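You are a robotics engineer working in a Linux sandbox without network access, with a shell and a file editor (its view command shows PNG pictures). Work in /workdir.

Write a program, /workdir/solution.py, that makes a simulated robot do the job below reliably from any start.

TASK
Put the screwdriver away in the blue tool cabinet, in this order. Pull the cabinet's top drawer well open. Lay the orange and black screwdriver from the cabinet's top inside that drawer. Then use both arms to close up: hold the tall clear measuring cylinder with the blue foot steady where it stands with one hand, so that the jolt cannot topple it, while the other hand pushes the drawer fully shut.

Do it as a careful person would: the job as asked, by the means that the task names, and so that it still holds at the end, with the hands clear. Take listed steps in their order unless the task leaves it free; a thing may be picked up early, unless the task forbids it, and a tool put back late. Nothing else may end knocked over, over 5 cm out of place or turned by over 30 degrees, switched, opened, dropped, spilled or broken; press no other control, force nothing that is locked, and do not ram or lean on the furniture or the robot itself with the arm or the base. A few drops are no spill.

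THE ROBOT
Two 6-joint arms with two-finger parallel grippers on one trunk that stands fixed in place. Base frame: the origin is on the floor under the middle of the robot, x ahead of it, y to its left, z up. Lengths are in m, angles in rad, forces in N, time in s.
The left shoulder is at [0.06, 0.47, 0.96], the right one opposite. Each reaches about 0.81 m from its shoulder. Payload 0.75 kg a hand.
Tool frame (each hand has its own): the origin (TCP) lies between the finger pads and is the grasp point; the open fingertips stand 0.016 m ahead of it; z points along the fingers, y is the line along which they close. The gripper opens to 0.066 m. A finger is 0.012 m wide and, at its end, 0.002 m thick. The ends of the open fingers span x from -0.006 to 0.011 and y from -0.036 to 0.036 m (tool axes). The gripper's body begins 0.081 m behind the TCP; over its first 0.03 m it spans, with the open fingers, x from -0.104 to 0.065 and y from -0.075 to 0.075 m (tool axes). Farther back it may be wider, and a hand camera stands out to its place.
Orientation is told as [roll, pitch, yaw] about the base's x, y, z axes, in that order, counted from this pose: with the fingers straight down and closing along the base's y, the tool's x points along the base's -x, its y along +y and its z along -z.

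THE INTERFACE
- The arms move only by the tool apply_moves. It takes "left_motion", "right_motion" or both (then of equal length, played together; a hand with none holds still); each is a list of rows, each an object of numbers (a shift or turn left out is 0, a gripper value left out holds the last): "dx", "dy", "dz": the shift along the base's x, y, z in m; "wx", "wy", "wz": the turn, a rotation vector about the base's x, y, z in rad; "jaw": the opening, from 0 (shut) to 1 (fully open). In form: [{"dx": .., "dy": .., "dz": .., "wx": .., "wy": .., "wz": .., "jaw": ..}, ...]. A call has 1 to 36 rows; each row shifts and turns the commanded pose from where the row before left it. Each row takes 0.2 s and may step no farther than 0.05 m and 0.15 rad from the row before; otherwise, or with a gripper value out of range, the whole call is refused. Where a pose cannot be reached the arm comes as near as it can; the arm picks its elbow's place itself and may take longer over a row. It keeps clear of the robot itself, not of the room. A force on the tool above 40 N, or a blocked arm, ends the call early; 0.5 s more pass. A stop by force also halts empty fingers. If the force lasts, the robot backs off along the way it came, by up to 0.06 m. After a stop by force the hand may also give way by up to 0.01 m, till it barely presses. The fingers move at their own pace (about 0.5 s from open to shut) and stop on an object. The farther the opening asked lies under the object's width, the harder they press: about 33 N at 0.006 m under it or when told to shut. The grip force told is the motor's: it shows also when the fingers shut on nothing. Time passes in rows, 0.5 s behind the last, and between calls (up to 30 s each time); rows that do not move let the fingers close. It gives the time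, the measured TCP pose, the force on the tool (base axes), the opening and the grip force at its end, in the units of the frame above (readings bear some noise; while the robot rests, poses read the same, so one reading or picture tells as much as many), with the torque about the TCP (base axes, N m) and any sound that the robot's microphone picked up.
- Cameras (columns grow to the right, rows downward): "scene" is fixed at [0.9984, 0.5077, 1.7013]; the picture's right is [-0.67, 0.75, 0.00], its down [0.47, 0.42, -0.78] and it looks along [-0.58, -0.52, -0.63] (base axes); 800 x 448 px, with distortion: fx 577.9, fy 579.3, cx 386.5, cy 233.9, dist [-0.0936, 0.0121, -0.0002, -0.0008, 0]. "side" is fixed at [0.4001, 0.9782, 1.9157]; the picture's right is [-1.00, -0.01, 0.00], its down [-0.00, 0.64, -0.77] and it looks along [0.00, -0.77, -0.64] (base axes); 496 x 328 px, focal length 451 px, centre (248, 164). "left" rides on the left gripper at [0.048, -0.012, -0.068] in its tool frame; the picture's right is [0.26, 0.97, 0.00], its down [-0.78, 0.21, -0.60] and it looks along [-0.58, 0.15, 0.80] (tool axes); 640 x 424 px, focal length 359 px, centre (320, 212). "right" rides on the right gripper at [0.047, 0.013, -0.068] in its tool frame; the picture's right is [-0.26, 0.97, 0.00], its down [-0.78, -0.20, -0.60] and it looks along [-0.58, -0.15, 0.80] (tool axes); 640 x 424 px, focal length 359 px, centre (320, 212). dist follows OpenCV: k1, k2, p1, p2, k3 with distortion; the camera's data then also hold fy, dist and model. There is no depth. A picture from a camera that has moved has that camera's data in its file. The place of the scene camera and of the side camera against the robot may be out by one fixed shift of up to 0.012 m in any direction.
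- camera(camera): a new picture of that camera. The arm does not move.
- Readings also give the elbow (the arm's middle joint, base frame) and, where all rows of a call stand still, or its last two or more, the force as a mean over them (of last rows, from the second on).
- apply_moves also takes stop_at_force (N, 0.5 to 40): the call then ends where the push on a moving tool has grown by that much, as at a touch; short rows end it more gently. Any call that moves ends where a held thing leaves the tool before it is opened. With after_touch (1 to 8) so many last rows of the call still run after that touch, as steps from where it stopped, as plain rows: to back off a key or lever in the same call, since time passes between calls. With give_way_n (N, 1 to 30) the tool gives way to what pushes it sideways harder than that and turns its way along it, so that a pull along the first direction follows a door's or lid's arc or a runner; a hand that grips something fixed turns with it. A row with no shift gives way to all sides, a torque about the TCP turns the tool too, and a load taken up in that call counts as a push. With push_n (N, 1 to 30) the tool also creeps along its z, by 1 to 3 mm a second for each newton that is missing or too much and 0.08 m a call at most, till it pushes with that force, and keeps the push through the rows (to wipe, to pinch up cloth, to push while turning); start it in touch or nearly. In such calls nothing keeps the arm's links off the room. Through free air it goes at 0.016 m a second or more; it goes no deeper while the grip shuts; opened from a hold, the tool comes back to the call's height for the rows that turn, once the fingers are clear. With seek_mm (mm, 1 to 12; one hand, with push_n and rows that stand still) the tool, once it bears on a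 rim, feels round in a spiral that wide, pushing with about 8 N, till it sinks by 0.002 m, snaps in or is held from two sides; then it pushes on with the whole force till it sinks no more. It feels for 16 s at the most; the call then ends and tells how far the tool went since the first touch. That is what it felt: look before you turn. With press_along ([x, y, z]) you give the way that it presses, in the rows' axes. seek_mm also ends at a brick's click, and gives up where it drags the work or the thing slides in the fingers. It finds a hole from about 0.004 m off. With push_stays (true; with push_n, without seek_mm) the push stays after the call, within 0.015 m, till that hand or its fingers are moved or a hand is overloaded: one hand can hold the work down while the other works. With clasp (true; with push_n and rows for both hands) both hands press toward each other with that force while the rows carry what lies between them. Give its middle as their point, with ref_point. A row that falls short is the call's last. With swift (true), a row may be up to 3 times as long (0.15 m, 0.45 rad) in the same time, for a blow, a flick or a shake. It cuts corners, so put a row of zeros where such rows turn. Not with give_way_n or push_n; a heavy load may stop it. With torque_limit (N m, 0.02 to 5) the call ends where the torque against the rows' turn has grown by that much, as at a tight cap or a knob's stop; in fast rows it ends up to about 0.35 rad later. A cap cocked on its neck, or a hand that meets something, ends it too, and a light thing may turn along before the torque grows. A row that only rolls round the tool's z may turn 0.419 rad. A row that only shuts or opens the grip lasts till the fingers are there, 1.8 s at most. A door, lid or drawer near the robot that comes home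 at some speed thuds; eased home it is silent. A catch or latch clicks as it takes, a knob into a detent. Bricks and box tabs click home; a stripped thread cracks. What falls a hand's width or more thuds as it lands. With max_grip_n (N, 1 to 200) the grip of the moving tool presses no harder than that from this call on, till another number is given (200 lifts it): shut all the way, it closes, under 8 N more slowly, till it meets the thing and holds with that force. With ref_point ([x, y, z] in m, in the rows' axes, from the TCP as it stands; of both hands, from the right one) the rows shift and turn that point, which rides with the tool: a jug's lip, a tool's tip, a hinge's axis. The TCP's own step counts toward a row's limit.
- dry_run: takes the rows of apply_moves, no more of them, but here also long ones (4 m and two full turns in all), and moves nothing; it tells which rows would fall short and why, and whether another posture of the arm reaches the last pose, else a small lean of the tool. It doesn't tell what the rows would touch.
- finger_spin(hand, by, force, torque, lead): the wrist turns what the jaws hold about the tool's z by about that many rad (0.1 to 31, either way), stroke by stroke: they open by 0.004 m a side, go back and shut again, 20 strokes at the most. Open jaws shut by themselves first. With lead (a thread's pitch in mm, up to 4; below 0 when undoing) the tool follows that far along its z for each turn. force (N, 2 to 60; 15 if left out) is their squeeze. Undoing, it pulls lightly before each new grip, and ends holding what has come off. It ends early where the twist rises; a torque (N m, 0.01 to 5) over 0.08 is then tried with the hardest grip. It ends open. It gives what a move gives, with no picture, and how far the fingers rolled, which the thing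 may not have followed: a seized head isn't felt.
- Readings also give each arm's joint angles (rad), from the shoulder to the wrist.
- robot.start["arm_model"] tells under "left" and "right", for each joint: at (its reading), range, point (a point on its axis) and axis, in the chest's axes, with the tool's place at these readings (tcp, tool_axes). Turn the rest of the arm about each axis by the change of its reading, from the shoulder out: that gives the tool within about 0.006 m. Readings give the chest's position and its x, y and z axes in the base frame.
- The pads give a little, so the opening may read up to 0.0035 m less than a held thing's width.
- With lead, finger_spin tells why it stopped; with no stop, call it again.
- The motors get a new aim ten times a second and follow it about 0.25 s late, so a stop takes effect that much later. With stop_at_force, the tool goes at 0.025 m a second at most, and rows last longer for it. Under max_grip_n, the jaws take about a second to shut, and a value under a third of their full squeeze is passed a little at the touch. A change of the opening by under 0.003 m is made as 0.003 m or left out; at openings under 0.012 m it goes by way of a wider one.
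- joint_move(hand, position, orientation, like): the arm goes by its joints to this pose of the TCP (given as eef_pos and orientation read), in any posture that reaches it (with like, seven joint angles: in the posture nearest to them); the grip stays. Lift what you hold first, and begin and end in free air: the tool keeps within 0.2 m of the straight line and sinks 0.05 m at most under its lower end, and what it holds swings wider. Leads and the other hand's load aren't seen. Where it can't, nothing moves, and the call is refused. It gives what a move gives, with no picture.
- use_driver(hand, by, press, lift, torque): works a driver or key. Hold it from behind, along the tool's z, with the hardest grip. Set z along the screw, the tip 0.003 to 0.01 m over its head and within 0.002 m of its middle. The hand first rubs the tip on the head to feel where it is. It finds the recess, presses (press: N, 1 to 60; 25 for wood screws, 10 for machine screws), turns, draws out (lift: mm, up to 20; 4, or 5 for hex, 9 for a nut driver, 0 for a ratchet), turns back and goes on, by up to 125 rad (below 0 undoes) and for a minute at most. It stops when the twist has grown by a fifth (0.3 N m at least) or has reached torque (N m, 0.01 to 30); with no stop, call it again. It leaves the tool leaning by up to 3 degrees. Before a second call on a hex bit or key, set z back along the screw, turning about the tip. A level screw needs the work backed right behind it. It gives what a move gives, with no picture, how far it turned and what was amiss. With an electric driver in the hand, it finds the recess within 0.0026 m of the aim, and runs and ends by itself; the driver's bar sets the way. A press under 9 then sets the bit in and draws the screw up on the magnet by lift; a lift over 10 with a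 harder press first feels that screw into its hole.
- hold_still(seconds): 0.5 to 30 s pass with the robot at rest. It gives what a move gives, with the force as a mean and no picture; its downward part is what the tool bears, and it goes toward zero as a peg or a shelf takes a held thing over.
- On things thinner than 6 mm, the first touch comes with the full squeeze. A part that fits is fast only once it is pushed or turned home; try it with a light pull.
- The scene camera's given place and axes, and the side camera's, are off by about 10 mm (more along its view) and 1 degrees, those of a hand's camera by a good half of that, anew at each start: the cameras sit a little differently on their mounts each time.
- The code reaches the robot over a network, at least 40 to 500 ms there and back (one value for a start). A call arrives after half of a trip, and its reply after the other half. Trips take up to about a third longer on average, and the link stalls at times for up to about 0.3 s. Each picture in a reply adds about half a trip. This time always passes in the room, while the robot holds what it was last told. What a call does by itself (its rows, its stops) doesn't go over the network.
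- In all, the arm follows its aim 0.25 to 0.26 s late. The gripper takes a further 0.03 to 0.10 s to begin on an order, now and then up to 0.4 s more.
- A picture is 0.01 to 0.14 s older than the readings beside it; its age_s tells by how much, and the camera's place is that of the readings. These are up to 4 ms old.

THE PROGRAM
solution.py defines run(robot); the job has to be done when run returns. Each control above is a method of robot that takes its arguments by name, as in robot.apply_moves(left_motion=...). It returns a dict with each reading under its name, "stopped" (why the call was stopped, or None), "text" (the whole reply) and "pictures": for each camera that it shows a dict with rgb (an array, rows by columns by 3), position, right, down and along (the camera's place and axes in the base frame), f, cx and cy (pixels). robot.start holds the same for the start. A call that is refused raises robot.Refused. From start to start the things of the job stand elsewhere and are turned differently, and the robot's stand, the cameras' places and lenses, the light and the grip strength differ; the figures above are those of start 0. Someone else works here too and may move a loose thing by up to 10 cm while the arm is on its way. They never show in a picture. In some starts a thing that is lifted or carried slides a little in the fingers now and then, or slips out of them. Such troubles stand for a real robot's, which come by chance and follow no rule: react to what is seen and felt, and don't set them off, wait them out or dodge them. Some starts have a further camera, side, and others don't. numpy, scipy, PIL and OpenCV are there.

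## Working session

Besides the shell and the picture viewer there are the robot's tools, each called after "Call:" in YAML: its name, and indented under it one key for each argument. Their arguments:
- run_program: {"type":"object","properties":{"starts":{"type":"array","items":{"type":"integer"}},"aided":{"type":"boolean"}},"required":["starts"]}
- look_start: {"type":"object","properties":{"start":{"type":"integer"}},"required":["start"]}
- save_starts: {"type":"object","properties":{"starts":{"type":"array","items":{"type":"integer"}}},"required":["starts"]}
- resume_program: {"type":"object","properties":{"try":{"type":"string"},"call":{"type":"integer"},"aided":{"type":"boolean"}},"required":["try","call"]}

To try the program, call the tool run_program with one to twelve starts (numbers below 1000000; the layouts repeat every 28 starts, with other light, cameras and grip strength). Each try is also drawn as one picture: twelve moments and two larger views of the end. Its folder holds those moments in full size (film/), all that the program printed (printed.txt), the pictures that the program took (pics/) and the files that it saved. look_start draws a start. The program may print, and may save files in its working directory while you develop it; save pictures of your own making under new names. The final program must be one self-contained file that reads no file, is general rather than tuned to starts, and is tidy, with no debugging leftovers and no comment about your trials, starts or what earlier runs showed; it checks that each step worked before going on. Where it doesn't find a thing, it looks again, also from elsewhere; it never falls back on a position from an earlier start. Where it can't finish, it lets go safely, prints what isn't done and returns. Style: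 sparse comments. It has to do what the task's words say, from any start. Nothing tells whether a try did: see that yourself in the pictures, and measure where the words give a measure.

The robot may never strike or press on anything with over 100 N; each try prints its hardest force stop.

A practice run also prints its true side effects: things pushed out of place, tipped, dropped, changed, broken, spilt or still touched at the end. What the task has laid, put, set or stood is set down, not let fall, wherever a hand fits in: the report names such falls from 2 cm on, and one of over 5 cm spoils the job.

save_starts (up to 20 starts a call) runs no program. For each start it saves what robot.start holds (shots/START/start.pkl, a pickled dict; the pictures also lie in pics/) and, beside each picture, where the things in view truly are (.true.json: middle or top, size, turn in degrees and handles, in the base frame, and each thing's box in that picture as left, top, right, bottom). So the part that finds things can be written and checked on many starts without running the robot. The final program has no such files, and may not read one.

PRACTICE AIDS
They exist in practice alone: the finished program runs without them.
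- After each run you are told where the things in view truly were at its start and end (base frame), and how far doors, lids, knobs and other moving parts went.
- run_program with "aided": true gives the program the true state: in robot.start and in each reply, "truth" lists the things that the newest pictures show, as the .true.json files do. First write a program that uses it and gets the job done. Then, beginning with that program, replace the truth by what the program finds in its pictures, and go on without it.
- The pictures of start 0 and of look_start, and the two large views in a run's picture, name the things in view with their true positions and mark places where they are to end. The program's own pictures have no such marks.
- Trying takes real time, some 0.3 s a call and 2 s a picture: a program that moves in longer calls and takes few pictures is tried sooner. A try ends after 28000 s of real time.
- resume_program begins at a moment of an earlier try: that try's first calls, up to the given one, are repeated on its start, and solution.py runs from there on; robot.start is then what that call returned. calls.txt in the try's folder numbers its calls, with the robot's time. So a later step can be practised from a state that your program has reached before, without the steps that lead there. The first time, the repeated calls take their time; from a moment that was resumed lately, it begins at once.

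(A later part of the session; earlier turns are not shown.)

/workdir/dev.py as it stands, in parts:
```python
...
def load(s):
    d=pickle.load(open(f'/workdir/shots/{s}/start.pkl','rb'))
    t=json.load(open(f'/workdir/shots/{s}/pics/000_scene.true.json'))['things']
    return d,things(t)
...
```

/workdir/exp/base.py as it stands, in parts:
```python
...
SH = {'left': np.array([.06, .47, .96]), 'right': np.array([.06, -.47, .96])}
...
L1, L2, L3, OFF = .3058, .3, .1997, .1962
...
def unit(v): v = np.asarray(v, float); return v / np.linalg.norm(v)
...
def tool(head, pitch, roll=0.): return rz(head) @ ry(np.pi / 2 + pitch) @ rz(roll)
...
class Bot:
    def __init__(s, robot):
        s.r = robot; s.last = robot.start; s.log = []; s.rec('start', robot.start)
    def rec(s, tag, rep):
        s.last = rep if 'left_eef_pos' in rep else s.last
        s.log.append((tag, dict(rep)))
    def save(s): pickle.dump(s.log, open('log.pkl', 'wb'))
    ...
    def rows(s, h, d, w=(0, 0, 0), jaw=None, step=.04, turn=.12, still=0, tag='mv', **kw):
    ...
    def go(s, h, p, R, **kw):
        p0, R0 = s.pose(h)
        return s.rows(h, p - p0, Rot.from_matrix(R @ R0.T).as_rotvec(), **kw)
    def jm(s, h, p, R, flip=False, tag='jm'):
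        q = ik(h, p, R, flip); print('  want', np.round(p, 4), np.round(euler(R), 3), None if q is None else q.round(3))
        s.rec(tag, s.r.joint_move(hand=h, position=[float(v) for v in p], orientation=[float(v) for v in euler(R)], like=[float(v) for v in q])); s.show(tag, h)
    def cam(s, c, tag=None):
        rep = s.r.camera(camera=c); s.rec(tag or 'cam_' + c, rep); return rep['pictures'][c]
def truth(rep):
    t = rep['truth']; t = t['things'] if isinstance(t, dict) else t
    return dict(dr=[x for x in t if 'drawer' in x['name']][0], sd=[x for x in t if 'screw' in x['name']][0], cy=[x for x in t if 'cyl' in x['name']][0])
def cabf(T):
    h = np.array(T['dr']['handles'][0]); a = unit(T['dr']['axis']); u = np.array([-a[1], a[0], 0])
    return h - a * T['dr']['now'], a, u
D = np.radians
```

```bash
cd /workdir; ls runs/003_start16 runs/003_start16/pics; cat runs/003_start16/calls.txt | cut -c1-200; head -c 3500 runs/003_start16/printed.txt
cat > mont.py <<'E'
import sys,cv2,numpy as np
def mont(files,out,cols=3,w=640,h=424):
    ims=[]
    for f in files:
        im=cv2.imread(f) if isinstance(f,str) else f
        k=min(w/im.shape[1],h/im.shape[0]); im=cv2.resize(im,None,fx=k,fy=k,interpolation=cv2.INTER_AREA if k<1 else cv2.INTER_CUBIC); c=np.zeros((h,w,3),np.uint8); c[:im.shape[0],:im.shape[1]]=im[:h,:w]
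        if isinstance(f,str): cv2.putText(c,f.split('/')[-1],(3,14),0,.5,(0,255,255))
        ims.append(c)
    while len(ims)%cols: ims.append(np.zeros((h,w,3),np.uint8))
    cv2.imwrite(out,np.vstack([np.hstack(ims[i:i+cols]) for i in range(0,len(ims),cols)]))
if __name__=='__main__': mont(sys.argv[2:],'/workdir/pics/z.png',int(sys.argv[1]))
E
python3 mont.py 3 $(ls runs/003_start16/pics/*.png | grep -v 000_)
```

```text
runs/003_start16:
calls.txt
film
film.png
log.pkl
pics
printed.txt
solution.py

runs/003_start16/pics:
000_left.json
000_left.png
000_right.json
000_right.png
000_scene.json
000_scene.png
000_side.json
000_side.png
003_right.json
003_right.png
006_right.json
006_right.png
008_right.json
008_right.png
010_left.json
010_left.png
013_left.json
013_left.png
014_right.json
014_right.png
015_scene.json
015_scene.png
017_left.json
017_left.png
018_right.json
018_right.png
019_scene.json
019_scene.png
1 1.3 s apply_moves
2 3.9 s joint_move
3 4.2 s camera
4 6.2 s apply_moves
5 6.6 s camera
6 8.2 s apply_moves
7 8.5 s camera
8 11.2 s joint_move
9 11.6 s camera
10 14.9 s joint_move
11 15.3 s camera
12 15.9 s camera
13 16.5 s camera
14 18.0 s apply_moves
15 18.4 s camera
16 19.1 s camera
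17 19.6 s camera
[{'name': 'top tool cabinet drawer', 'centre': [0.637, 0.07, 0.872], 'handles': [[0.522, 0.185, 0.912]], 'moves': 'slides', 'axis': [-0.71, 0.71, 0.0], 'now': 0.0, 'shut_open': [0.0, 0.375]}, {'name': 'cross screwdriver', 'centre': [0.61, 0.107, 0.975], 'size': [0.204, 0.034, 0.031], 'yaw': -91.0, 'tilt': 0, 'foot_top_z': [0.96, 0.991], 'handles': [[0.611, 0.163, 0.975]]}, {'name': '250 ml measuring cylinder', 'centre': [0.572, -0.218, 1.09], 'size': [0.086, 0.074, 0.26], 'yaw': -112.0, 'tilt': 0, 'foot_top_z': [0.96, 1.22]}]
mv right t 1.3 [0.3006, -0.47, 1.1584] [0.001, 0.005, -0.004] F [-0.1, 0.7, -1.7] w 0.066 0.1 q [-0.002, -0.337, 0.0, 1.585, 0.002, 1.901, 0.002] STOP None []
time: 1.3
left_eef_pos: [0.2828, 0.2129, 1.1887]
left_orientation: [0.007, 0.007, -0.002]
left_wrist_force: [3.6, -4.3, 7.5]
left_mean force: [3.33, -5.08, 7.52]
left_wrist_torque: [0.3, 0.15, 0.06]
left_width: 0.066
left_grip_force: 0.1
left_joint angles: [0.855, 0.044, 0.0, 1.075, 0.002, 2.033, 0.853]
left_elbow: [0.1071, 0.4149, 1.257]
right_eef_pos: [0.3006, -0.47, 1.1584]
right_orientation: [0.001, 0.005, -0.004]
right_wrist_force: [-0.1, 0.7, -1.7]
right_mean force: [-0.93, 0.93, -2.15]
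right_wrist_torque: [0.0, -0.21, 0.0]
right_width: 0.066
right_grip_force: 0.1
right_joint angles: [-0.002, -0.337, 0.0, 1.585, 0.002, 1.901, 0.002]
right_elbow: [0.0169, -0.47, 1.2632]
right joints allow a turn about the tool's z of: [2.967, -2.967]
chest position: [-0.0001, 0.0, 0.9601]
chest axes: [[1.0, 0.0, 0.0], [0.0, 1.0, 0.0], [0.0, 0.0, 1.0]]
['stopped', 'text', 'time', 'left_eef_pos', 'left_orientation', 'left_wrist_force', 'left_mean force', 'left_wrist_torque', 'left_width', 'left_grip_force', 'left_joint angles', 'left_elbow', 'right_eef_pos', 'right_orientation', 'right_wrist_force', 'right_mean force', 'right_wrist_torque', 'right_width', 'right_grip_force', 'right_joint angles', 'right_elbow', "right joints allow a turn about the tool's z of", 'chest position', 'chest axes', 'truth', 'pictures']
  want [ 0.225  -0.0837  1.05  ] [ 0.    -0.524  0.873] [ 1.256 -0.102  0.     1.812 -0.232  0.953  0.472]
jm right t 3.9 [0.2262, -0.0847, 1.0502] [0.002, -0.518, 0.866] F [0.5, 1.7, 7.2] w 0.066 0.0 q [1.251, -0.101, 0.0, 1.808, -0.229, 0.96, 0.471] STOP None []
time: 3.9
left_eef_pos: [0.2829, 0.213, 1.1885]
left_orientation: [0.007, 0.007, -0.002]
left_wrist_force: [3.1, -4.0, 5.5]
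left_wrist_torque: [0.25, 0.15, 0.05]
left_width: 0.066
left_grip_force: 0.0
left_joint angles: [0.855, 0.042, 0.0, 1.075, 0.002, 2.033, 0.853]
left_elbow: [0.1071, 0.4149, 1.257]
right_eef_pos: [0.2262, -0.0847, 1.0502]
right_orientation: [0.002, -0.518, 0.866]
right_wrist_force: [0.5, 1.7, 7.2]
right_wrist_torque: [-0.3, 0.19, -0.11]
right_width: 0.066
right_grip_force: 0.0
right_joint angles: [1.251, -0.101, 0.0, 1.808, -0.229, 0.96, 0.471]
right_elbow: [0.0689, -0.4422, 1.2638]
chest position: [-0.0001, 0.0, 0.9601]
chest axes: [[1.0, 0.0, 0.0], [0.0, 1.0, 0.0], [0.0, 0.0, 1.0]]
dict_keys(['stopped', 'text', 'taken', 'truth', 'pictures']) taken
mv right t 6.2 [0.225, -0.0829, 0.9121] [-0.005, -0.522, 0.871] F [1.1, 2.5, 7.2] w 0.066 0.0 q [1.26, 0.068, 0.0, 2.105, -0.403, 0.517, 0.695] STOP None []
mv right t 8.2 [0.1887, -0.0531, 0.9023] [-0.005, -0.52, 0.711] F [-1.3, -14.8, 0.6] w 0.066 0.0 q [1.422, 0.169, 0.0, 2.002, -0.578, 0.646, 1.124] STOP None []
  want [0.5008 0.3476 1.05  ] [ 0.    -0.524 -0.785] [ 0.139  0.054  0.     1.628  0.353  1.055 -0.759]
jm left t 11.2 [0.50
```

View /workdir/pics/z.png

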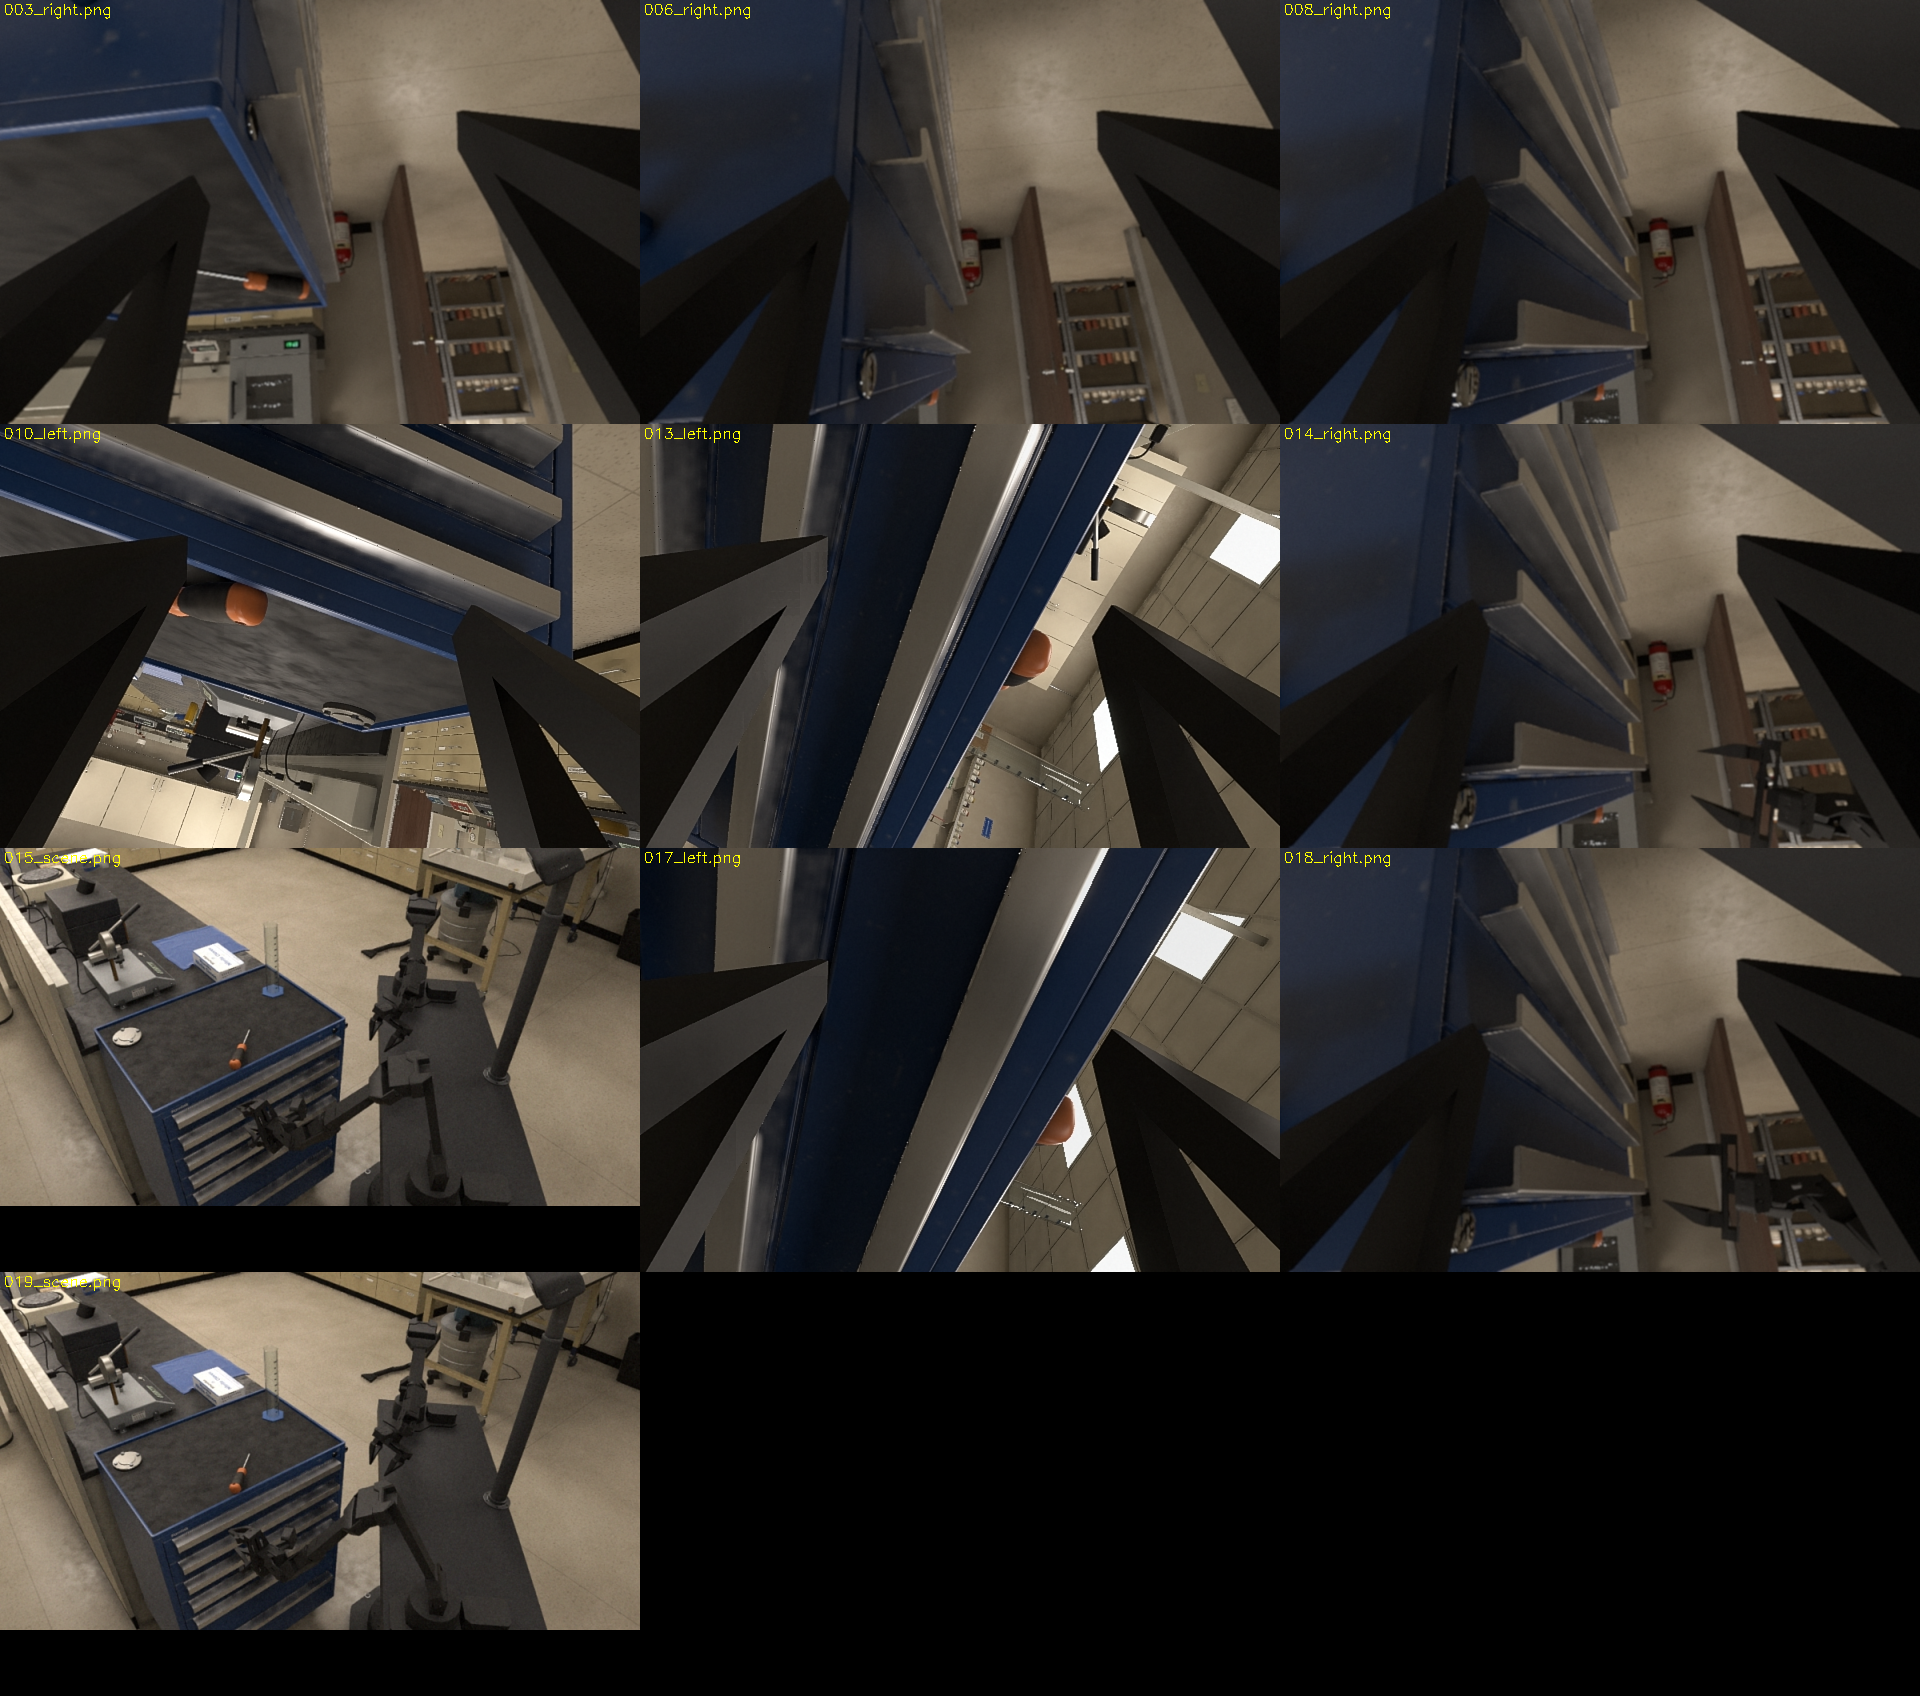

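```bash
cd /workdir; cat > exp/e2.py <<'E'
def run(robot):
    b = Bot(robot)
    try:
        h = np.array([0.522, 0.185, 0.912]); a = unit([-1, 1, 0]); u = unit([-1, -1, 0])
        b.rows('left', (0, 0, 0))
        p = h + a * .0 - u * .1; p[2] = .912
        b.go('left', p, tool(D(-45), D(10), D(90)), stop_at_force=12); b.cam('left'); b.cam('right')
        b.rows('left', (0, 0, 0), jaw=0, still=3); b.cam('left'); b.cam('right')
        for i in range(6):
            r = b.rows('left', a * .025, step=.0125); print(truth(b.last)['dr']['now'])
        b.cam('left'); b.cam('right'); b.cam('scene'); print(truth(b.log[-1][1])['dr'])
        p = h + u * .42 + a * .10; p[2] = .90
        b.go('right', p, tool(D(50), D(55))); b.cam('right')
        b.rows('right', (0, 0, .2)); b.cam('right')
        p = h + u * .2 + a * .05; p[2] = 1.1
        b.go('right', p, tool(D(60), D(85))); b.cam('right')
    finally:
        b.save()
E
cat exp/base.py exp/e2.py > solution.py; sed -i "s/s.r = robot; s.last = robot.start;/s.r = robot; s.last = robot.start; /" solution.py
```

```text
(no output)
```

Call:
resume_program:
  try: "runs/003_start16"
  call: 14
  aided: true

```text
start 16: the program ran to its end; ended at 44 s after 22 calls; force stops 0; side effects: tool chest drawer6 is still touched; picture: runs/004_start16/film.png
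truly, at the start (base frame, m): top tool cabinet drawer middle [0.637, 0.07, 0.872], slid to 0.0 (shut 0.0, open 0.375); cross screwdriver middle [0.61, 0.107, 0.975], turned -91.0 degrees; 250 ml measuring cylinder middle [0.572, -0.218, 1.09], turned -112.0 degrees
truly, at the end (base frame, m): top tool cabinet drawer middle [0.535, 0.172, 0.872], slid to 0.1447 (shut 0.0, open 0.375); cross screwdriver middle [0.61, 0.107, 0.975], turned -91.0 degrees; 250 ml measuring cylinder middle [0.572, -0.218, 1.09], turned -112.0 degrees; second tool cabinet drawer middle [0.637, 0.07, 0.779], slid to 0.0 (shut 0.0, open 0.375); third tool cabinet drawer middle [0.637, 0.07, 0.685], slid to 0.0 (shut 0.0, open 0.375)
truly, parts that move: top tool cabinet drawer slides from 0 (shut) to 375 (open) mm: 0 at the start, 0 to 144.7 on the way, 144.7 at the end; second tool cabinet drawer slides from 0 (shut) to 375 (open) mm: 0 at the start, 0 to 0 on the way, 0 at the end; third tool cabinet drawer slides from 0 (shut) to 375 (open) mm: 0 at the start, 0 to 0 on the way, 0 at the end; fourth tool cabinet drawer slides from 0 (shut) to 375 (open) mm: 0 at the start, 0 to 0 on the way, 0 at the end
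mv left t 19.1 [0.5532, 0.2937, 0.9084] [1.379, -0.005, -2.36] F [-10.7, 1.5, 6.1] w 0.066 0.0 q [0.103, 0.487, 0.0, 2.077, -0.864, -0.958, -1.129] STOP None []
mv left t 22.2 [0.592, 0.2556, 0.9127] [1.4, 0.0, -2.361] F [-15.9, 4.3, 4.8] w 0.066 0.0 q [0.187, 0.571, 0.0, 1.892, -0.819, -0.874, -1.087] STOP None []
mv left t 25.3 [0.5941, 0.2551, 0.9148] [1.409, 0.007, -2.361] F [-9.9, 5.1, 6.1] w 0.026 33.2 q [0.187, 0.574, 0.0, 1.885, -0.813, -0.878, -1.096] STOP None []
mv left t 27.9 [0.5805, 0.268, 0.9151] [1.419, 0.016, -2.358] F [17.9, -6.1, 0.3] w 0.0258 33.0 q [0.162, 0.545, 0.0, 1.955, -0.805, -0.923, -1.136] STOP None []
0.0181
mv left t 29.4 [0.5628, 0.2863, 0.9153] [1.417, 0.014, -2.358] F [16.7, -5.1, 0.6] w 0.0257 33.4 q [0.122, 0.504, 0.0, 2.04, -0.827, -0.972, -1.154] STOP None []
0.0438
mv left t 30.7 [0.5459, 0.3035, 0.9155] [1.416, 0.011, -2.36] F [15.5, -3.4, 0.2] w 0.0257 33.2 q [0.077, 0.468, 0.0, 2.115, -0.859, -1.012, -1.164] STOP None []
0.068
mv left t 32.0 [0.5288, 0.3213, 0.9158] [1.416, 0.007, -2.36] F [15.7, -3.4, 0.5] w 0.0257 33.1 q [0.028, 0.435, 0.0, 2.187, -0.895, -1.058, -1.176] STOP None []
0.0927
mv left t 33.4 [0.5109, 0.3391, 0.9157] [1.416, 0.005, -2.358] F [15.0, -4.0, 0.2] w 0.0257 33.5 q [-0.028, 0.403, 0.0, 2.255, -0.937, -1.101, -1.189] STOP None []
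0.118
mv left t 34.7 [0.4939, 0.3568, 0.916] [1.416, 0.004, -2.358] F [15.6, -2.3, -0.7] w 0.0256 33.2 q [-0.089, 0.375, 0.0, 2.318, -0.984, -1.143, -1.201] STOP None []
0.1428
{'name': 'top tool cabinet drawer', 'centre': [0.536, 0.171, 0.872], 'handles': [[0.42, 0.287, 0.912]], 'moves': 'slides', 'axis': [-0.71, 0.71, 0.0], 'now': 0.1434, 'shut_open': [0.0, 0.375]}
mv right t 37.8 [0.1562, -0.0415, 0.8904] [-0.009, -0.586, 0.871] F [1.4, 15.0, -2.4] w 0.066 0.1 q [1.503, 0.18, 0.0, 2.068, -0.731, 0.525, 1.21] STOP None []
mv right t 40.5 [0.1539, -0.037, 1.0811] [-0.019, -0.579, 0.888] F [0.2, 1.6, -9.5] w 0.066 0.0 q [1.508, -0.024, 0.0, 1.641, -0.387, 1.082, 0.731] STOP None []
mv right t 43.2 [0.2812, 0.0375, 1.1077] [0.007, -0.27, 0.981] F [-4.7, -10.5, -3.2] w 0.066 0.1 q [1.176, 0.75, 0.0, 0.253, -0.047, 1.873, 0.175] STOP None []
```

```bash
cd /workdir; ls runs/004_start16/pics/*.png | xargs -n1 basename | tr '\n' ' '; python3 mont.py 3 $(ls runs/004_start16/pics/*.png | tail -9)
```

```text
021_left.png 022_right.png 025_left.png 026_right.png 035_left.png 036_right.png 037_scene.png 039_right.png 041_right.png 044_right.png 
```

View /workdir/pics/z.png

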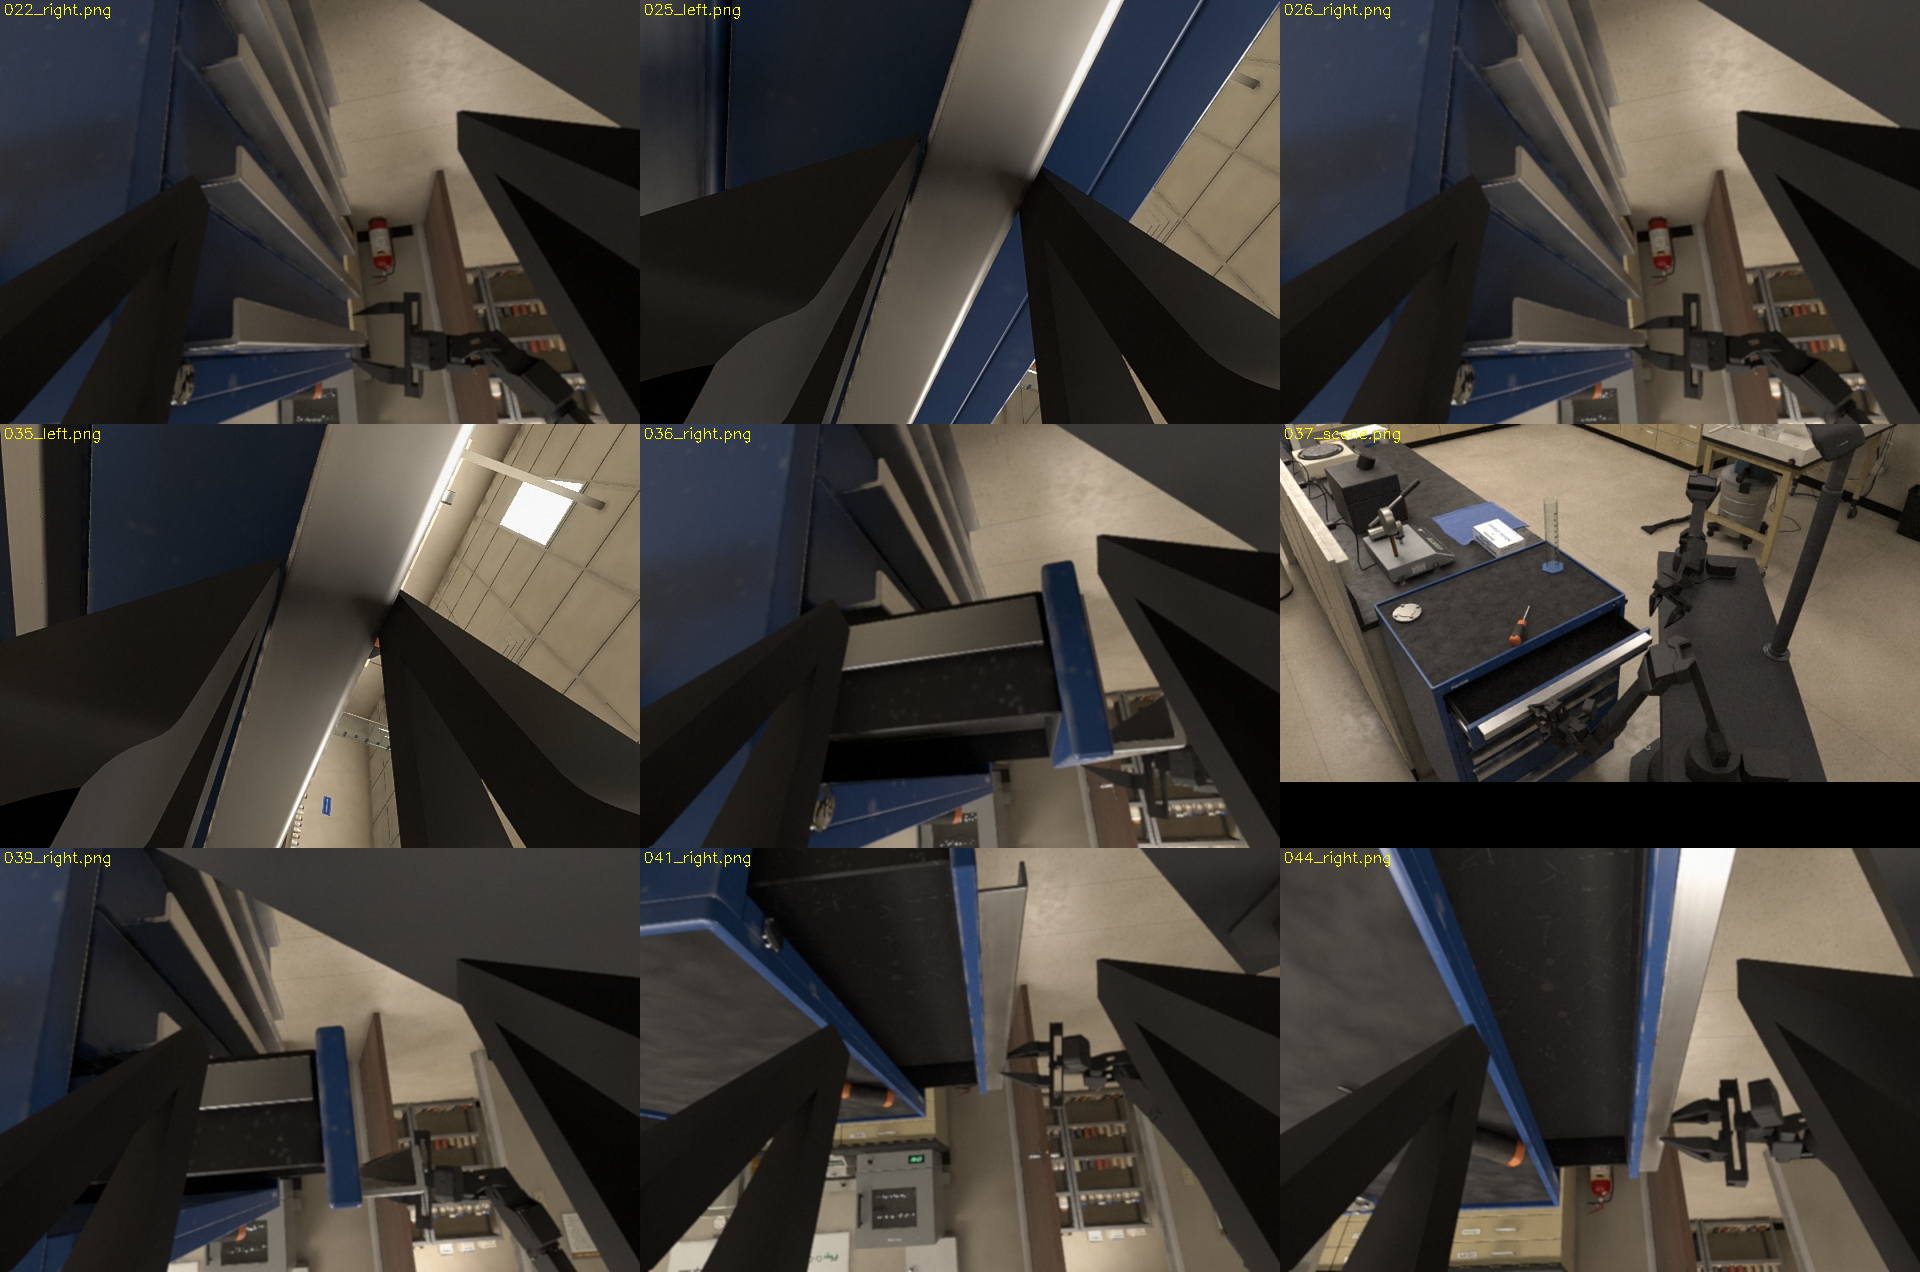

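```bash
cd /workdir; cat > exp/e3.py <<'E'
def run(robot):
    b = Bot(robot)
    try:
        h = np.array([0.522, 0.185, 0.912]); a = unit([-1, 1, 0]); u = unit([-1, -1, 0])
        b.rows('left', (0, 0, 0))
        p = h + u * .45 + a * .13; p[2] = 1.0
        b.go('right', p, tool(D(70), D(55)))
        p[2] = .875
        b.go('right', p, tool(D(70), D(45)))
        for i in range(9):
            r = b.rows('left', a * .02, step=.01, stop_at_force=12); b.cam('right'); print(truth(b.log[-1][1])['dr']['now'])
            if r['stopped']: break
        b.cam('scene'); b.cam('side')
    finally:
        b.save()
E
cat exp/base.py exp/e3.py > solution.py; tail -3 runs/004_start16/calls.txt
```

```text
34 40.9 s camera
35 43.2 s apply_moves
36 43.7 s camera
```

Call:
resume_program:
  try: "runs/004_start16"
  call: 33
  aided: true

```text
start 16: the program ran to its end; ended at 68 s after 23 calls; force stops 0; side effects: tool chest drawer6 is still touched; picture: runs/005_start16/film.png
truly, at the start (base frame, m): top tool cabinet drawer middle [0.637, 0.07, 0.872], slid to 0.0 (shut 0.0, open 0.375); cross screwdriver middle [0.61, 0.107, 0.975], turned -91.0 degrees; 250 ml measuring cylinder middle [0.572, -0.218, 1.09], turned -112.0 degrees
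truly, at the end (base frame, m): top tool cabinet drawer middle [0.405, 0.302, 0.872], slid to 0.3288 (shut 0.0, open 0.375); cross screwdriver middle [0.61, 0.107, 0.975], turned -91.0 degrees; top tool cabinet drawer inside top [0.468, 0.239, 0.852], turned -135.0 degrees; 250 ml measuring cylinder middle [0.572, -0.218, 1.09], turned -112.0 degrees
truly, parts that move: top tool cabinet drawer slides from 0 (shut) to 375 (open) mm: 0 at the start, 0 to 328.8 on the way, 328.8 at the end; second tool cabinet drawer slides from 0 (shut) to 375 (open) mm: 0 at the start, 0 to 0 on the way, 0 at the end; third tool cabinet drawer slides from 0 (shut) to 375 (open) mm: 0 at the start, 0 to 0 on the way, 0 at the end; fourth tool cabinet drawer slides from 0 (shut) to 375 (open) mm: 0 at the start, 0 to 0 on the way, 0 at the end
mv left t 41.6 [0.4929, 0.3579, 0.9162] [1.414, 0.005, -2.356] F [11.1, -2.2, 0.4] w 0.0256 32.5 q [-0.093, 0.372, 0.0, 2.321, -0.984, -1.143, -1.204] STOP None []
mv right t 43.1 [0.1156, -0.0413, 1.0089] [0.018, -0.613, 1.201] F [0.7, 15.5, 2.4] w 0.066 0.1 q [1.517, -0.082, 0.0, 1.962, -0.258, 0.686, 0.461] STOP None []
mv right t 45.0 [0.1119, -0.0415, 0.8897] [0.031, -0.817, 1.199] F [1.6, 2.5, 3.8] w 0.066 0.0 q [1.553, 0.112, 0.0, 2.307, -1.864, 0.236, 2.117] STOP None []
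mv left t 46.7 [0.4797, 0.3715, 0.9163] [1.417, 0.005, -2.356] F [15.5, -1.9, -1.1] w 0.0254 33.4 q [-0.145, 0.354, 0.0, 2.365, -1.03, -1.178, -1.213] STOP None []
0.1637
mv left t 49.0 [0.4646, 0.387, 0.9166] [1.415, 0.005, -2.352] F [14.7, -0.8, -0.7] w 0.0254 33.1 q [-0.208, 0.332, 0.0, 2.412, -1.08, -1.21, -1.223] STOP None []
0.1855
mv left t 51.4 [0.4511, 0.4014, 0.9167] [1.415, 0.003, -2.352] F [16.0, 0.1, -0.1] w 0.0254 33.0 q [-0.272, 0.318, 0.0, 2.447, -1.138, -1.243, -1.23] STOP None []
0.2052
mv left t 53.8 [0.4376, 0.4157, 0.917] [1.417, 0.004, -2.353] F [15.3, 0.8, 0.5] w 0.0254 33.1 q [-0.342, 0.304, 0.0, 2.48, -1.199, -1.272, -1.239] STOP None []
0.2255
mv left t 56.1 [0.4232, 0.4302, 0.9171] [1.417, 0.004, -2.353] F [14.8, 2.5, -0.1] w 0.0254 32.9 q [-0.419, 0.291, 0.0, 2.508, -1.269, -1.302, -1.244] STOP None []
0.2461
mv left t 58.4 [0.4088, 0.4458, 0.9172] [1.417, 0.001, -2.351] F [13.8, 1.6, -0.5] w 0.0253 33.3 q [-0.503, 0.281, 0.0, 2.531, -1.346, -1.332, -1.248] STOP None []
0.2675
mv left t 60.8 [0.3951, 0.4602, 0.9174] [1.417, 0.001, -2.351] F [15.6, 4.3, -0.5] w 0.0253 33.3 q [-0.585, 0.274, 0.0, 2.546, -1.421, -1.36, -1.251] STOP None []
0.2882
mv left t 63.2 [0.3816, 0.4746, 0.9177] [1.417, 0.003, -2.349] F [15.0, 4.8, 0.8] w 0.0253 32.9 q [-0.668, 0.271, 0.0, 2.555, -1.501, -1.386, -1.255] STOP None []
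0.3073
mv left t 65.6 [0.3673, 0.4894, 0.9179] [1.421, 0.007, -2.344] F [15.5, 6.3, -0.2] w 0.0252 33.6 q [-0.759, 0.269, 0.0, 2.562, -1.58, -1.415, -1.265] STOP None []
0.3283
```

```bash
cd /workdir; F=($(ls runs/005_start16/pics/*.png | tail -11)); python3 mont.py 2 ${F[1]} ${F[3]} ${F[8]} ${F[9]}; python3 -c "
import pickle
L=pickle.load(open('runs/005_start16/log.pkl','rb'))
for t in L[-2][1]['truth']: print(t)
"
```

```text
{'name': 'top tool cabinet drawer', 'centre': [0.405, 0.302, 0.872], 'handles': [[0.29, 0.418, 0.912]], 'moves': 'slides', 'axis': [-0.71, 0.71, 0.0], 'now': 0.3285, 'shut_open': [0.0, 0.375]}
{'name': 'cross screwdriver', 'centre': [0.61, 0.107, 0.975], 'size': [0.204, 0.034, 0.031], 'yaw': -91.0, 'tilt': 0, 'foot_top_z': [0.96, 0.991], 'handles': [[0.611, 0.163, 0.975]]}
{'name': 'top tool cabinet drawer inside', 'top': [0.468, 0.239, 0.852], 'size': [0.6, 0.402], 'yaw': -135.0}
{'name': '250 ml measuring cylinder', 'centre': [0.572, -0.218, 1.09], 'size': [0.086, 0.074, 0.26], 'yaw': -112.0, 'tilt': 0, 'foot_top_z': [0.96, 1.22]}
```

View /workdir/pics/z.png

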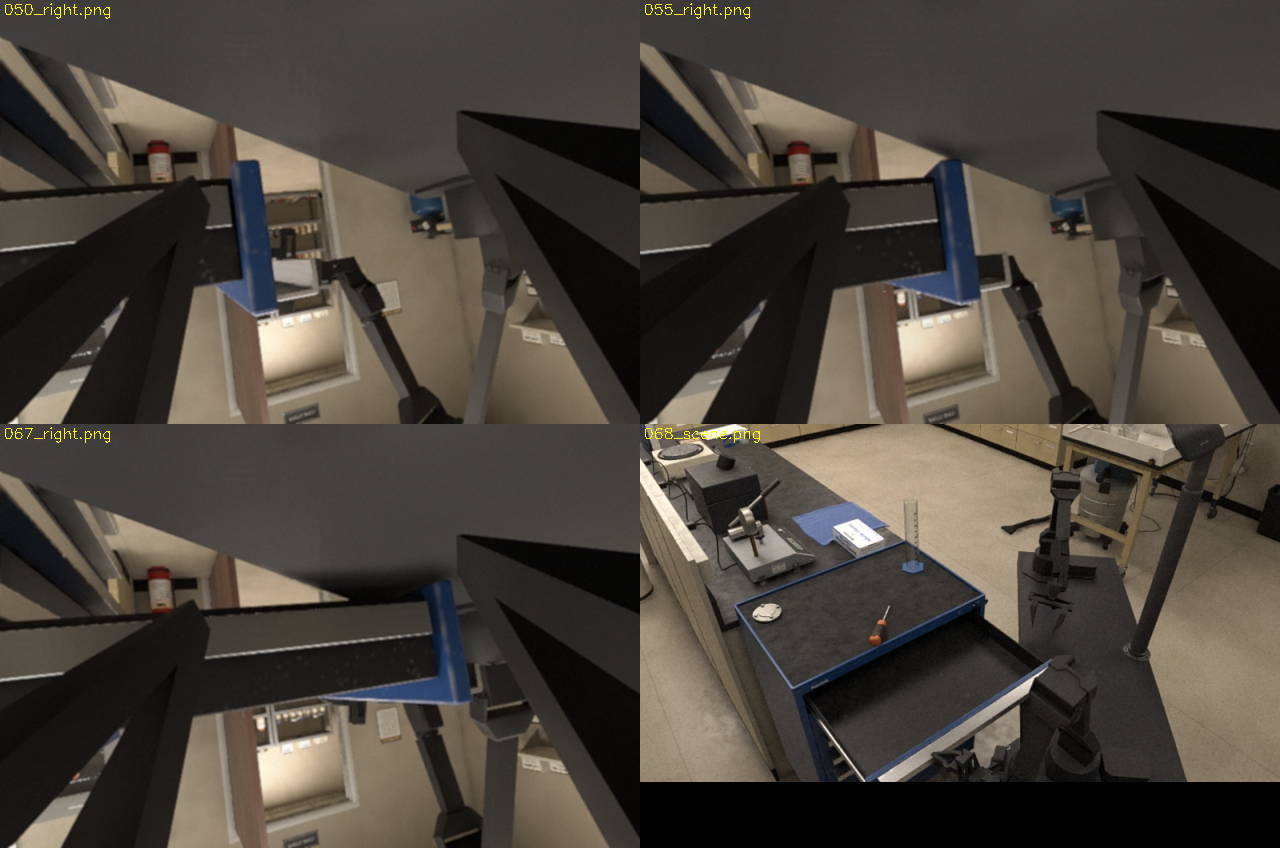

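View /workdir/runs/005_start16/film.png

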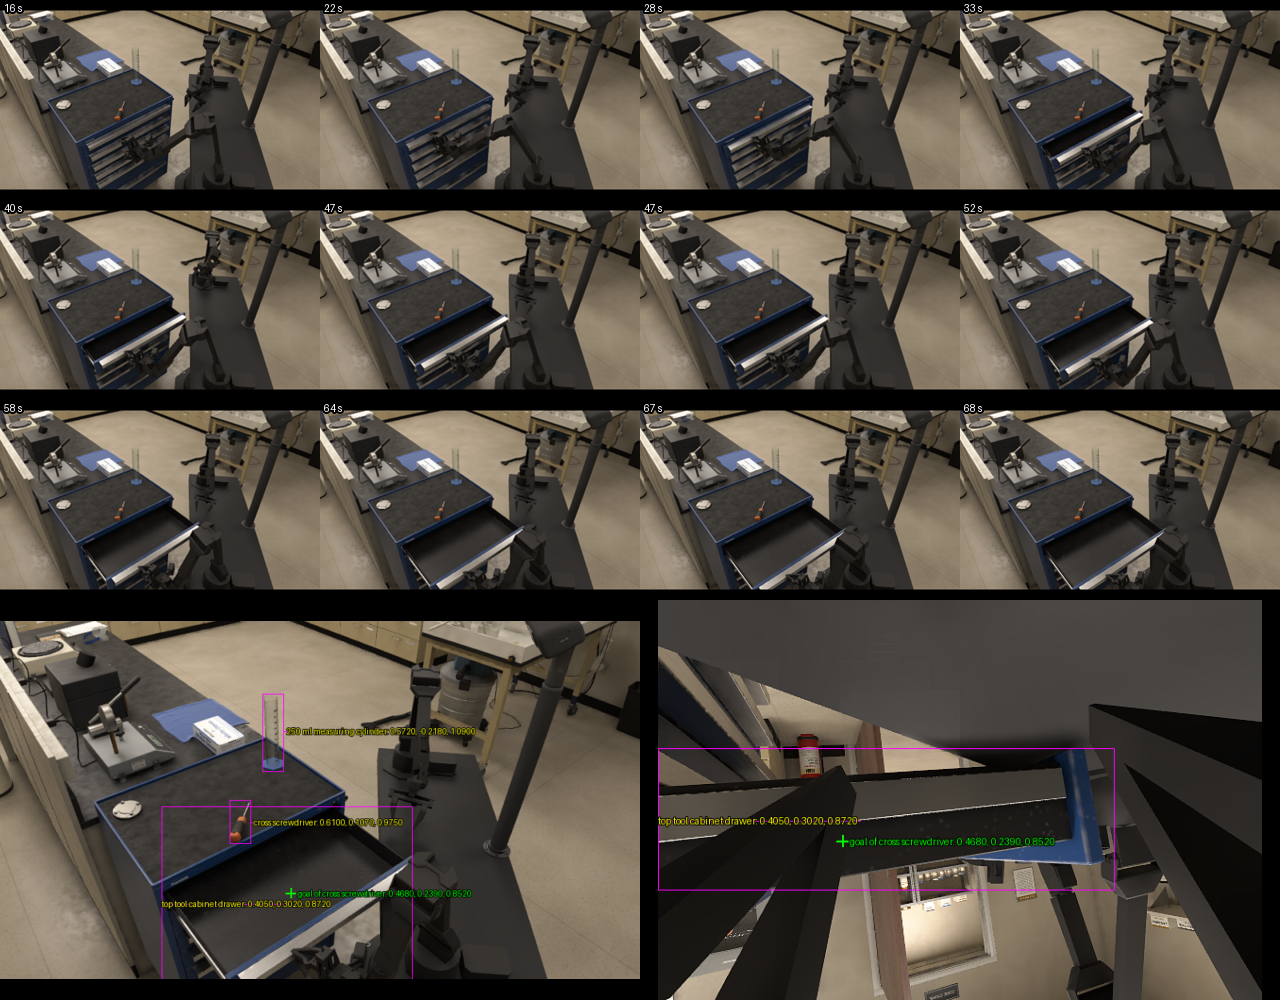

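```bash
cd /workdir; cat > reach.py <<'E'
import sys; sys.path.insert(0,'exp')
from base import *; from dev import *
for s in range(28):
    d,T=load(s); c=np.array(T['sd']['centre']); hd=np.array(T['sd']['handles'][0]); e=unit(c-hd); cy=np.array(T['cy']['centre'])
    out=f"{s:2d} "
    for hand in ('left','right'):
        v=hd-SH[hand]; v[2]=0; out+=f"| {hand[0]} r={np.linalg.norm(v):.3f} ang={np.degrees(np.arccos(e@unit(v))):4.0f} "
        best=None
        for off in (-.025,0,.025):
          for al in range(-60,61,5):
            for be in range(-30,31,5):
                y=np.cross(Z,e); zz=-Z*math.cos(D(be))+y*math.sin(D(be)); z=zz*math.cos(D(al))+e*math.sin(D(al))
                w=hd+e*off+Z*.004-L3*z-SH[hand]
                if np.linalg.norm(w)<.592:
                    cost=(al/50)**2+(be/20)**2+(off/.04)**2
                    if best is None or cost<best[0]: best=(round(cost,2),al,be,off)
        out+=f"{str(best):26s}"
    v=cy-SH['right']; v[2]=0; n=np.cross(Z,unit(v)); w=hd-SH['right']; w[2]=0
    print(out,f"| cyl r={np.linalg.norm(v):.2f} off-line={abs((cy-SH['right'])@np.cross(Z,unit(w))):.2f} d={np.linalg.norm((cy-hd)[:2]):.2f}")
E
python3 reach.py
```

```text
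 0 | l r=0.805 ang=  94 None                      | r r=0.619 ang=  13 (0.16, 20, 0, 0)           | cyl r=0.68 off-line=0.09 d=0.11
 1 | l r=0.822 ang= 109 None                      | r r=0.459 ang=  19 (0.0, 0, 0, 0)             | cyl r=0.57 off-line=0.20 d=0.22
 2 | l r=0.835 ang= 178 None                      | r r=0.707 ang= 108 None                       | cyl r=0.51 off-line=0.12 d=0.25
 3 | l r=0.784 ang=  89 None                      | r r=0.695 ang=  11 (0.7, 40, -5, 0)           | cyl r=0.69 off-line=0.28 d=0.29
 4 | l r=0.785 ang=  81 None                      | r r=0.708 ang= 159 (1.0, -50, 0, 0)           | cyl r=0.72 off-line=0.22 d=0.22
 5 | l r=0.817 ang=  73 None                      | r r=0.631 ang= 153 (0.31, -25, 5, 0)          | cyl r=0.61 off-line=0.17 d=0.18
 6 | l r=0.909 ang= 133 None                      | r r=0.702 ang= 157 (0.87, -45, -5, 0)         | cyl r=0.56 off-line=0.18 d=0.24
 7 | l r=0.757 ang=  97 None                      | r r=0.662 ang=  15 (0.49, 35, 0, 0)           | cyl r=0.59 off-line=0.12 d=0.15
 8 | l r=0.688 ang=  87 None                      | r r=0.676 ang= 174 (0.49, -35, 0, 0)          | cyl r=0.57 off-line=0.22 d=0.27
 9 | l r=0.719 ang= 106 None                      | r r=0.801 ang= 178 None                       | cyl r=0.62 off-line=0.11 d=0.22
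10 | l r=0.926 ang= 134 None                      | r r=0.691 ang=  65 (3.0, 30, -30, -0.025)     | cyl r=0.50 off-line=0.07 d=0.20
11 | l r=0.874 ang=  60 None                      | r r=0.672 ang= 133 (1.05, -35, 15, 0)         | cyl r=0.62 off-line=0.22 d=0.24
12 | l r=0.865 ang= 176 None                      | r r=0.669 ang= 102 (2.73, -15, -30, 0.025)    | cyl r=0.51 off-line=0.07 d=0.18
13 | l r=0.814 ang=  15 None                      | r r=0.608 ang=  96 (0.65, -15, 15, 0)         | cyl r=0.66 off-line=0.25 d=0.25
14 | l r=1.020 ang= 164 None                      | r r=0.776 ang= 135 None                       | cyl r=0.62 off-line=0.11 d=0.19
15 | l r=0.774 ang=  65 None                      | r r=0.665 ang=  16 (0.49, 35, 0, 0)           | cyl r=0.63 off-line=0.18 d=0.19
16 | l r=0.631 ang=  62 (0.72, 20, 15, 0)         | r r=0.839 ang= 140 None                       | cyl r=0.57 off-line=0.22 d=0.38
17 | l r=0.662 ang=  51 (0.89, 40, -10, 0)        | r r=0.698 ang=  36 (1.21, 55, 0, 0)           | cyl r=0.67 off-line=0.32 d=0.34
18 | l r=0.709 ang= 119 None                      | r r=0.586 ang=  26 (0.09, 15, 0, 0)           | cyl r=0.67 off-line=0.23 d=0.23
19 | l r=0.818 ang=  95 None                      | r r=0.594 ang=  13 (0.09, 15, 0, 0)           | cyl r=0.59 off-line=0.20 d=0.21
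20 | l r=0.850 ang=  22 None                      | r r=0.523 ang= 105 (0.0, 0, 0, 0)             | cyl r=0.62 off-line=0.23 d=0.24
21 | l r=0.854 ang=  60 None                      | r r=0.621 ang=  17 (0.22, 20, 5, 0)           | cyl r=0.55 off-line=0.14 d=0.16
22 | l r=0.911 ang= 146 None                      | r r=0.589 ang=  72 (0.26, 5, -10, 0)          | cyl r=0.51 off-line=0.09 d=0.12
23 | l r=0.839 ang=  38 None                      | r r=0.587 ang= 118 (0.15, -15, 5, 0)          | cyl r=0.68 off-line=0.22 d=0.23
24 | l r=0.779 ang= 110 None                      | r r=0.764 ang= 175 (1.6, -55, 0, 0.025)       | cyl r=0.60 off-line=0.15 d=0.24
25 | l r=0.760 ang=  98 None                      | r r=0.560 ang=   9 (0.01, 5, 0, 0)            | cyl r=0.63 off-line=0.10 d=0.11
26 | l r=0.869 ang= 161 None                      | r r=0.697 ang=  88 None                       | cyl r=0.63 off-line=0.11 d=0.13
27 | l r=0.859 ang= 102 None                      | r r=0.598 ang= 180 (0.09, -15, 0, 0)          | cyl r=0.62 off-line=0.16 d=0.16
```

```bash
cd /workdir; cat > exp/e4.py <<'E'
def run(robot):
    b = Bot(robot); b.show = lambda *a: None
    try:
        T = truth(robot.start); h, a, u = cabf(T)
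        def at(hand, head, r, z, pitch, roll=0, yaw=0, flip=False, tag='pic'):
            p = SH[hand] + r * np.array([math.cos(D(head)), math.sin(D(head)), 0]); p[2] = z
            b.jm(hand, p, tool(D(head + yaw), D(pitch), D(roll)), flip); b.cam(hand, tag)
        at('left', 10, .3, 1.15, 100, tag='fing')
        at('right', -35, .3, 1.15, 100, tag='fing')
        for j in (.6, .3, 1):
            b.rec('j', robot.apply_moves(left_motion=[{'jaw': j}] * 3, right_motion=[{'jaw': j}] * 3))
            if j < 1: b.cam('left', 'fingj'); b.cam('right', 'fingj')
        b.cam('scene')
        if 'side' in robot.start['pictures']: b.cam('side')
        at('right', 30, .3, 1.25, 80)
        at('right', 45, .42, 1.2, 80)
        at('right', 45, .42, 1.2, 80, roll=60)
        at('right', 25, .36, 1.15, 55)
        at('right', 20, .38, 1.15, 30)
        at('right', -10, .3, 1.2, 90)
        at('left', -30, .3, 1.25, 85)
        at('left', -30, .45, 1.15, 80)
        at('left', -30, .55, 1.1, 60)
        b.cam('right', 'other')
        at('left', -30, .35, 1.1, 30, roll=90, flip=True)
        b.cam('right', 'other')
    finally:
        b.save()
E
cat exp/base.py exp/e4.py | sed 's/; print(.  want.*$//' > solution.py; grep -n "q = ik" solution.py
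```

```text
50:        q = ik(h, p, R, flip)
```

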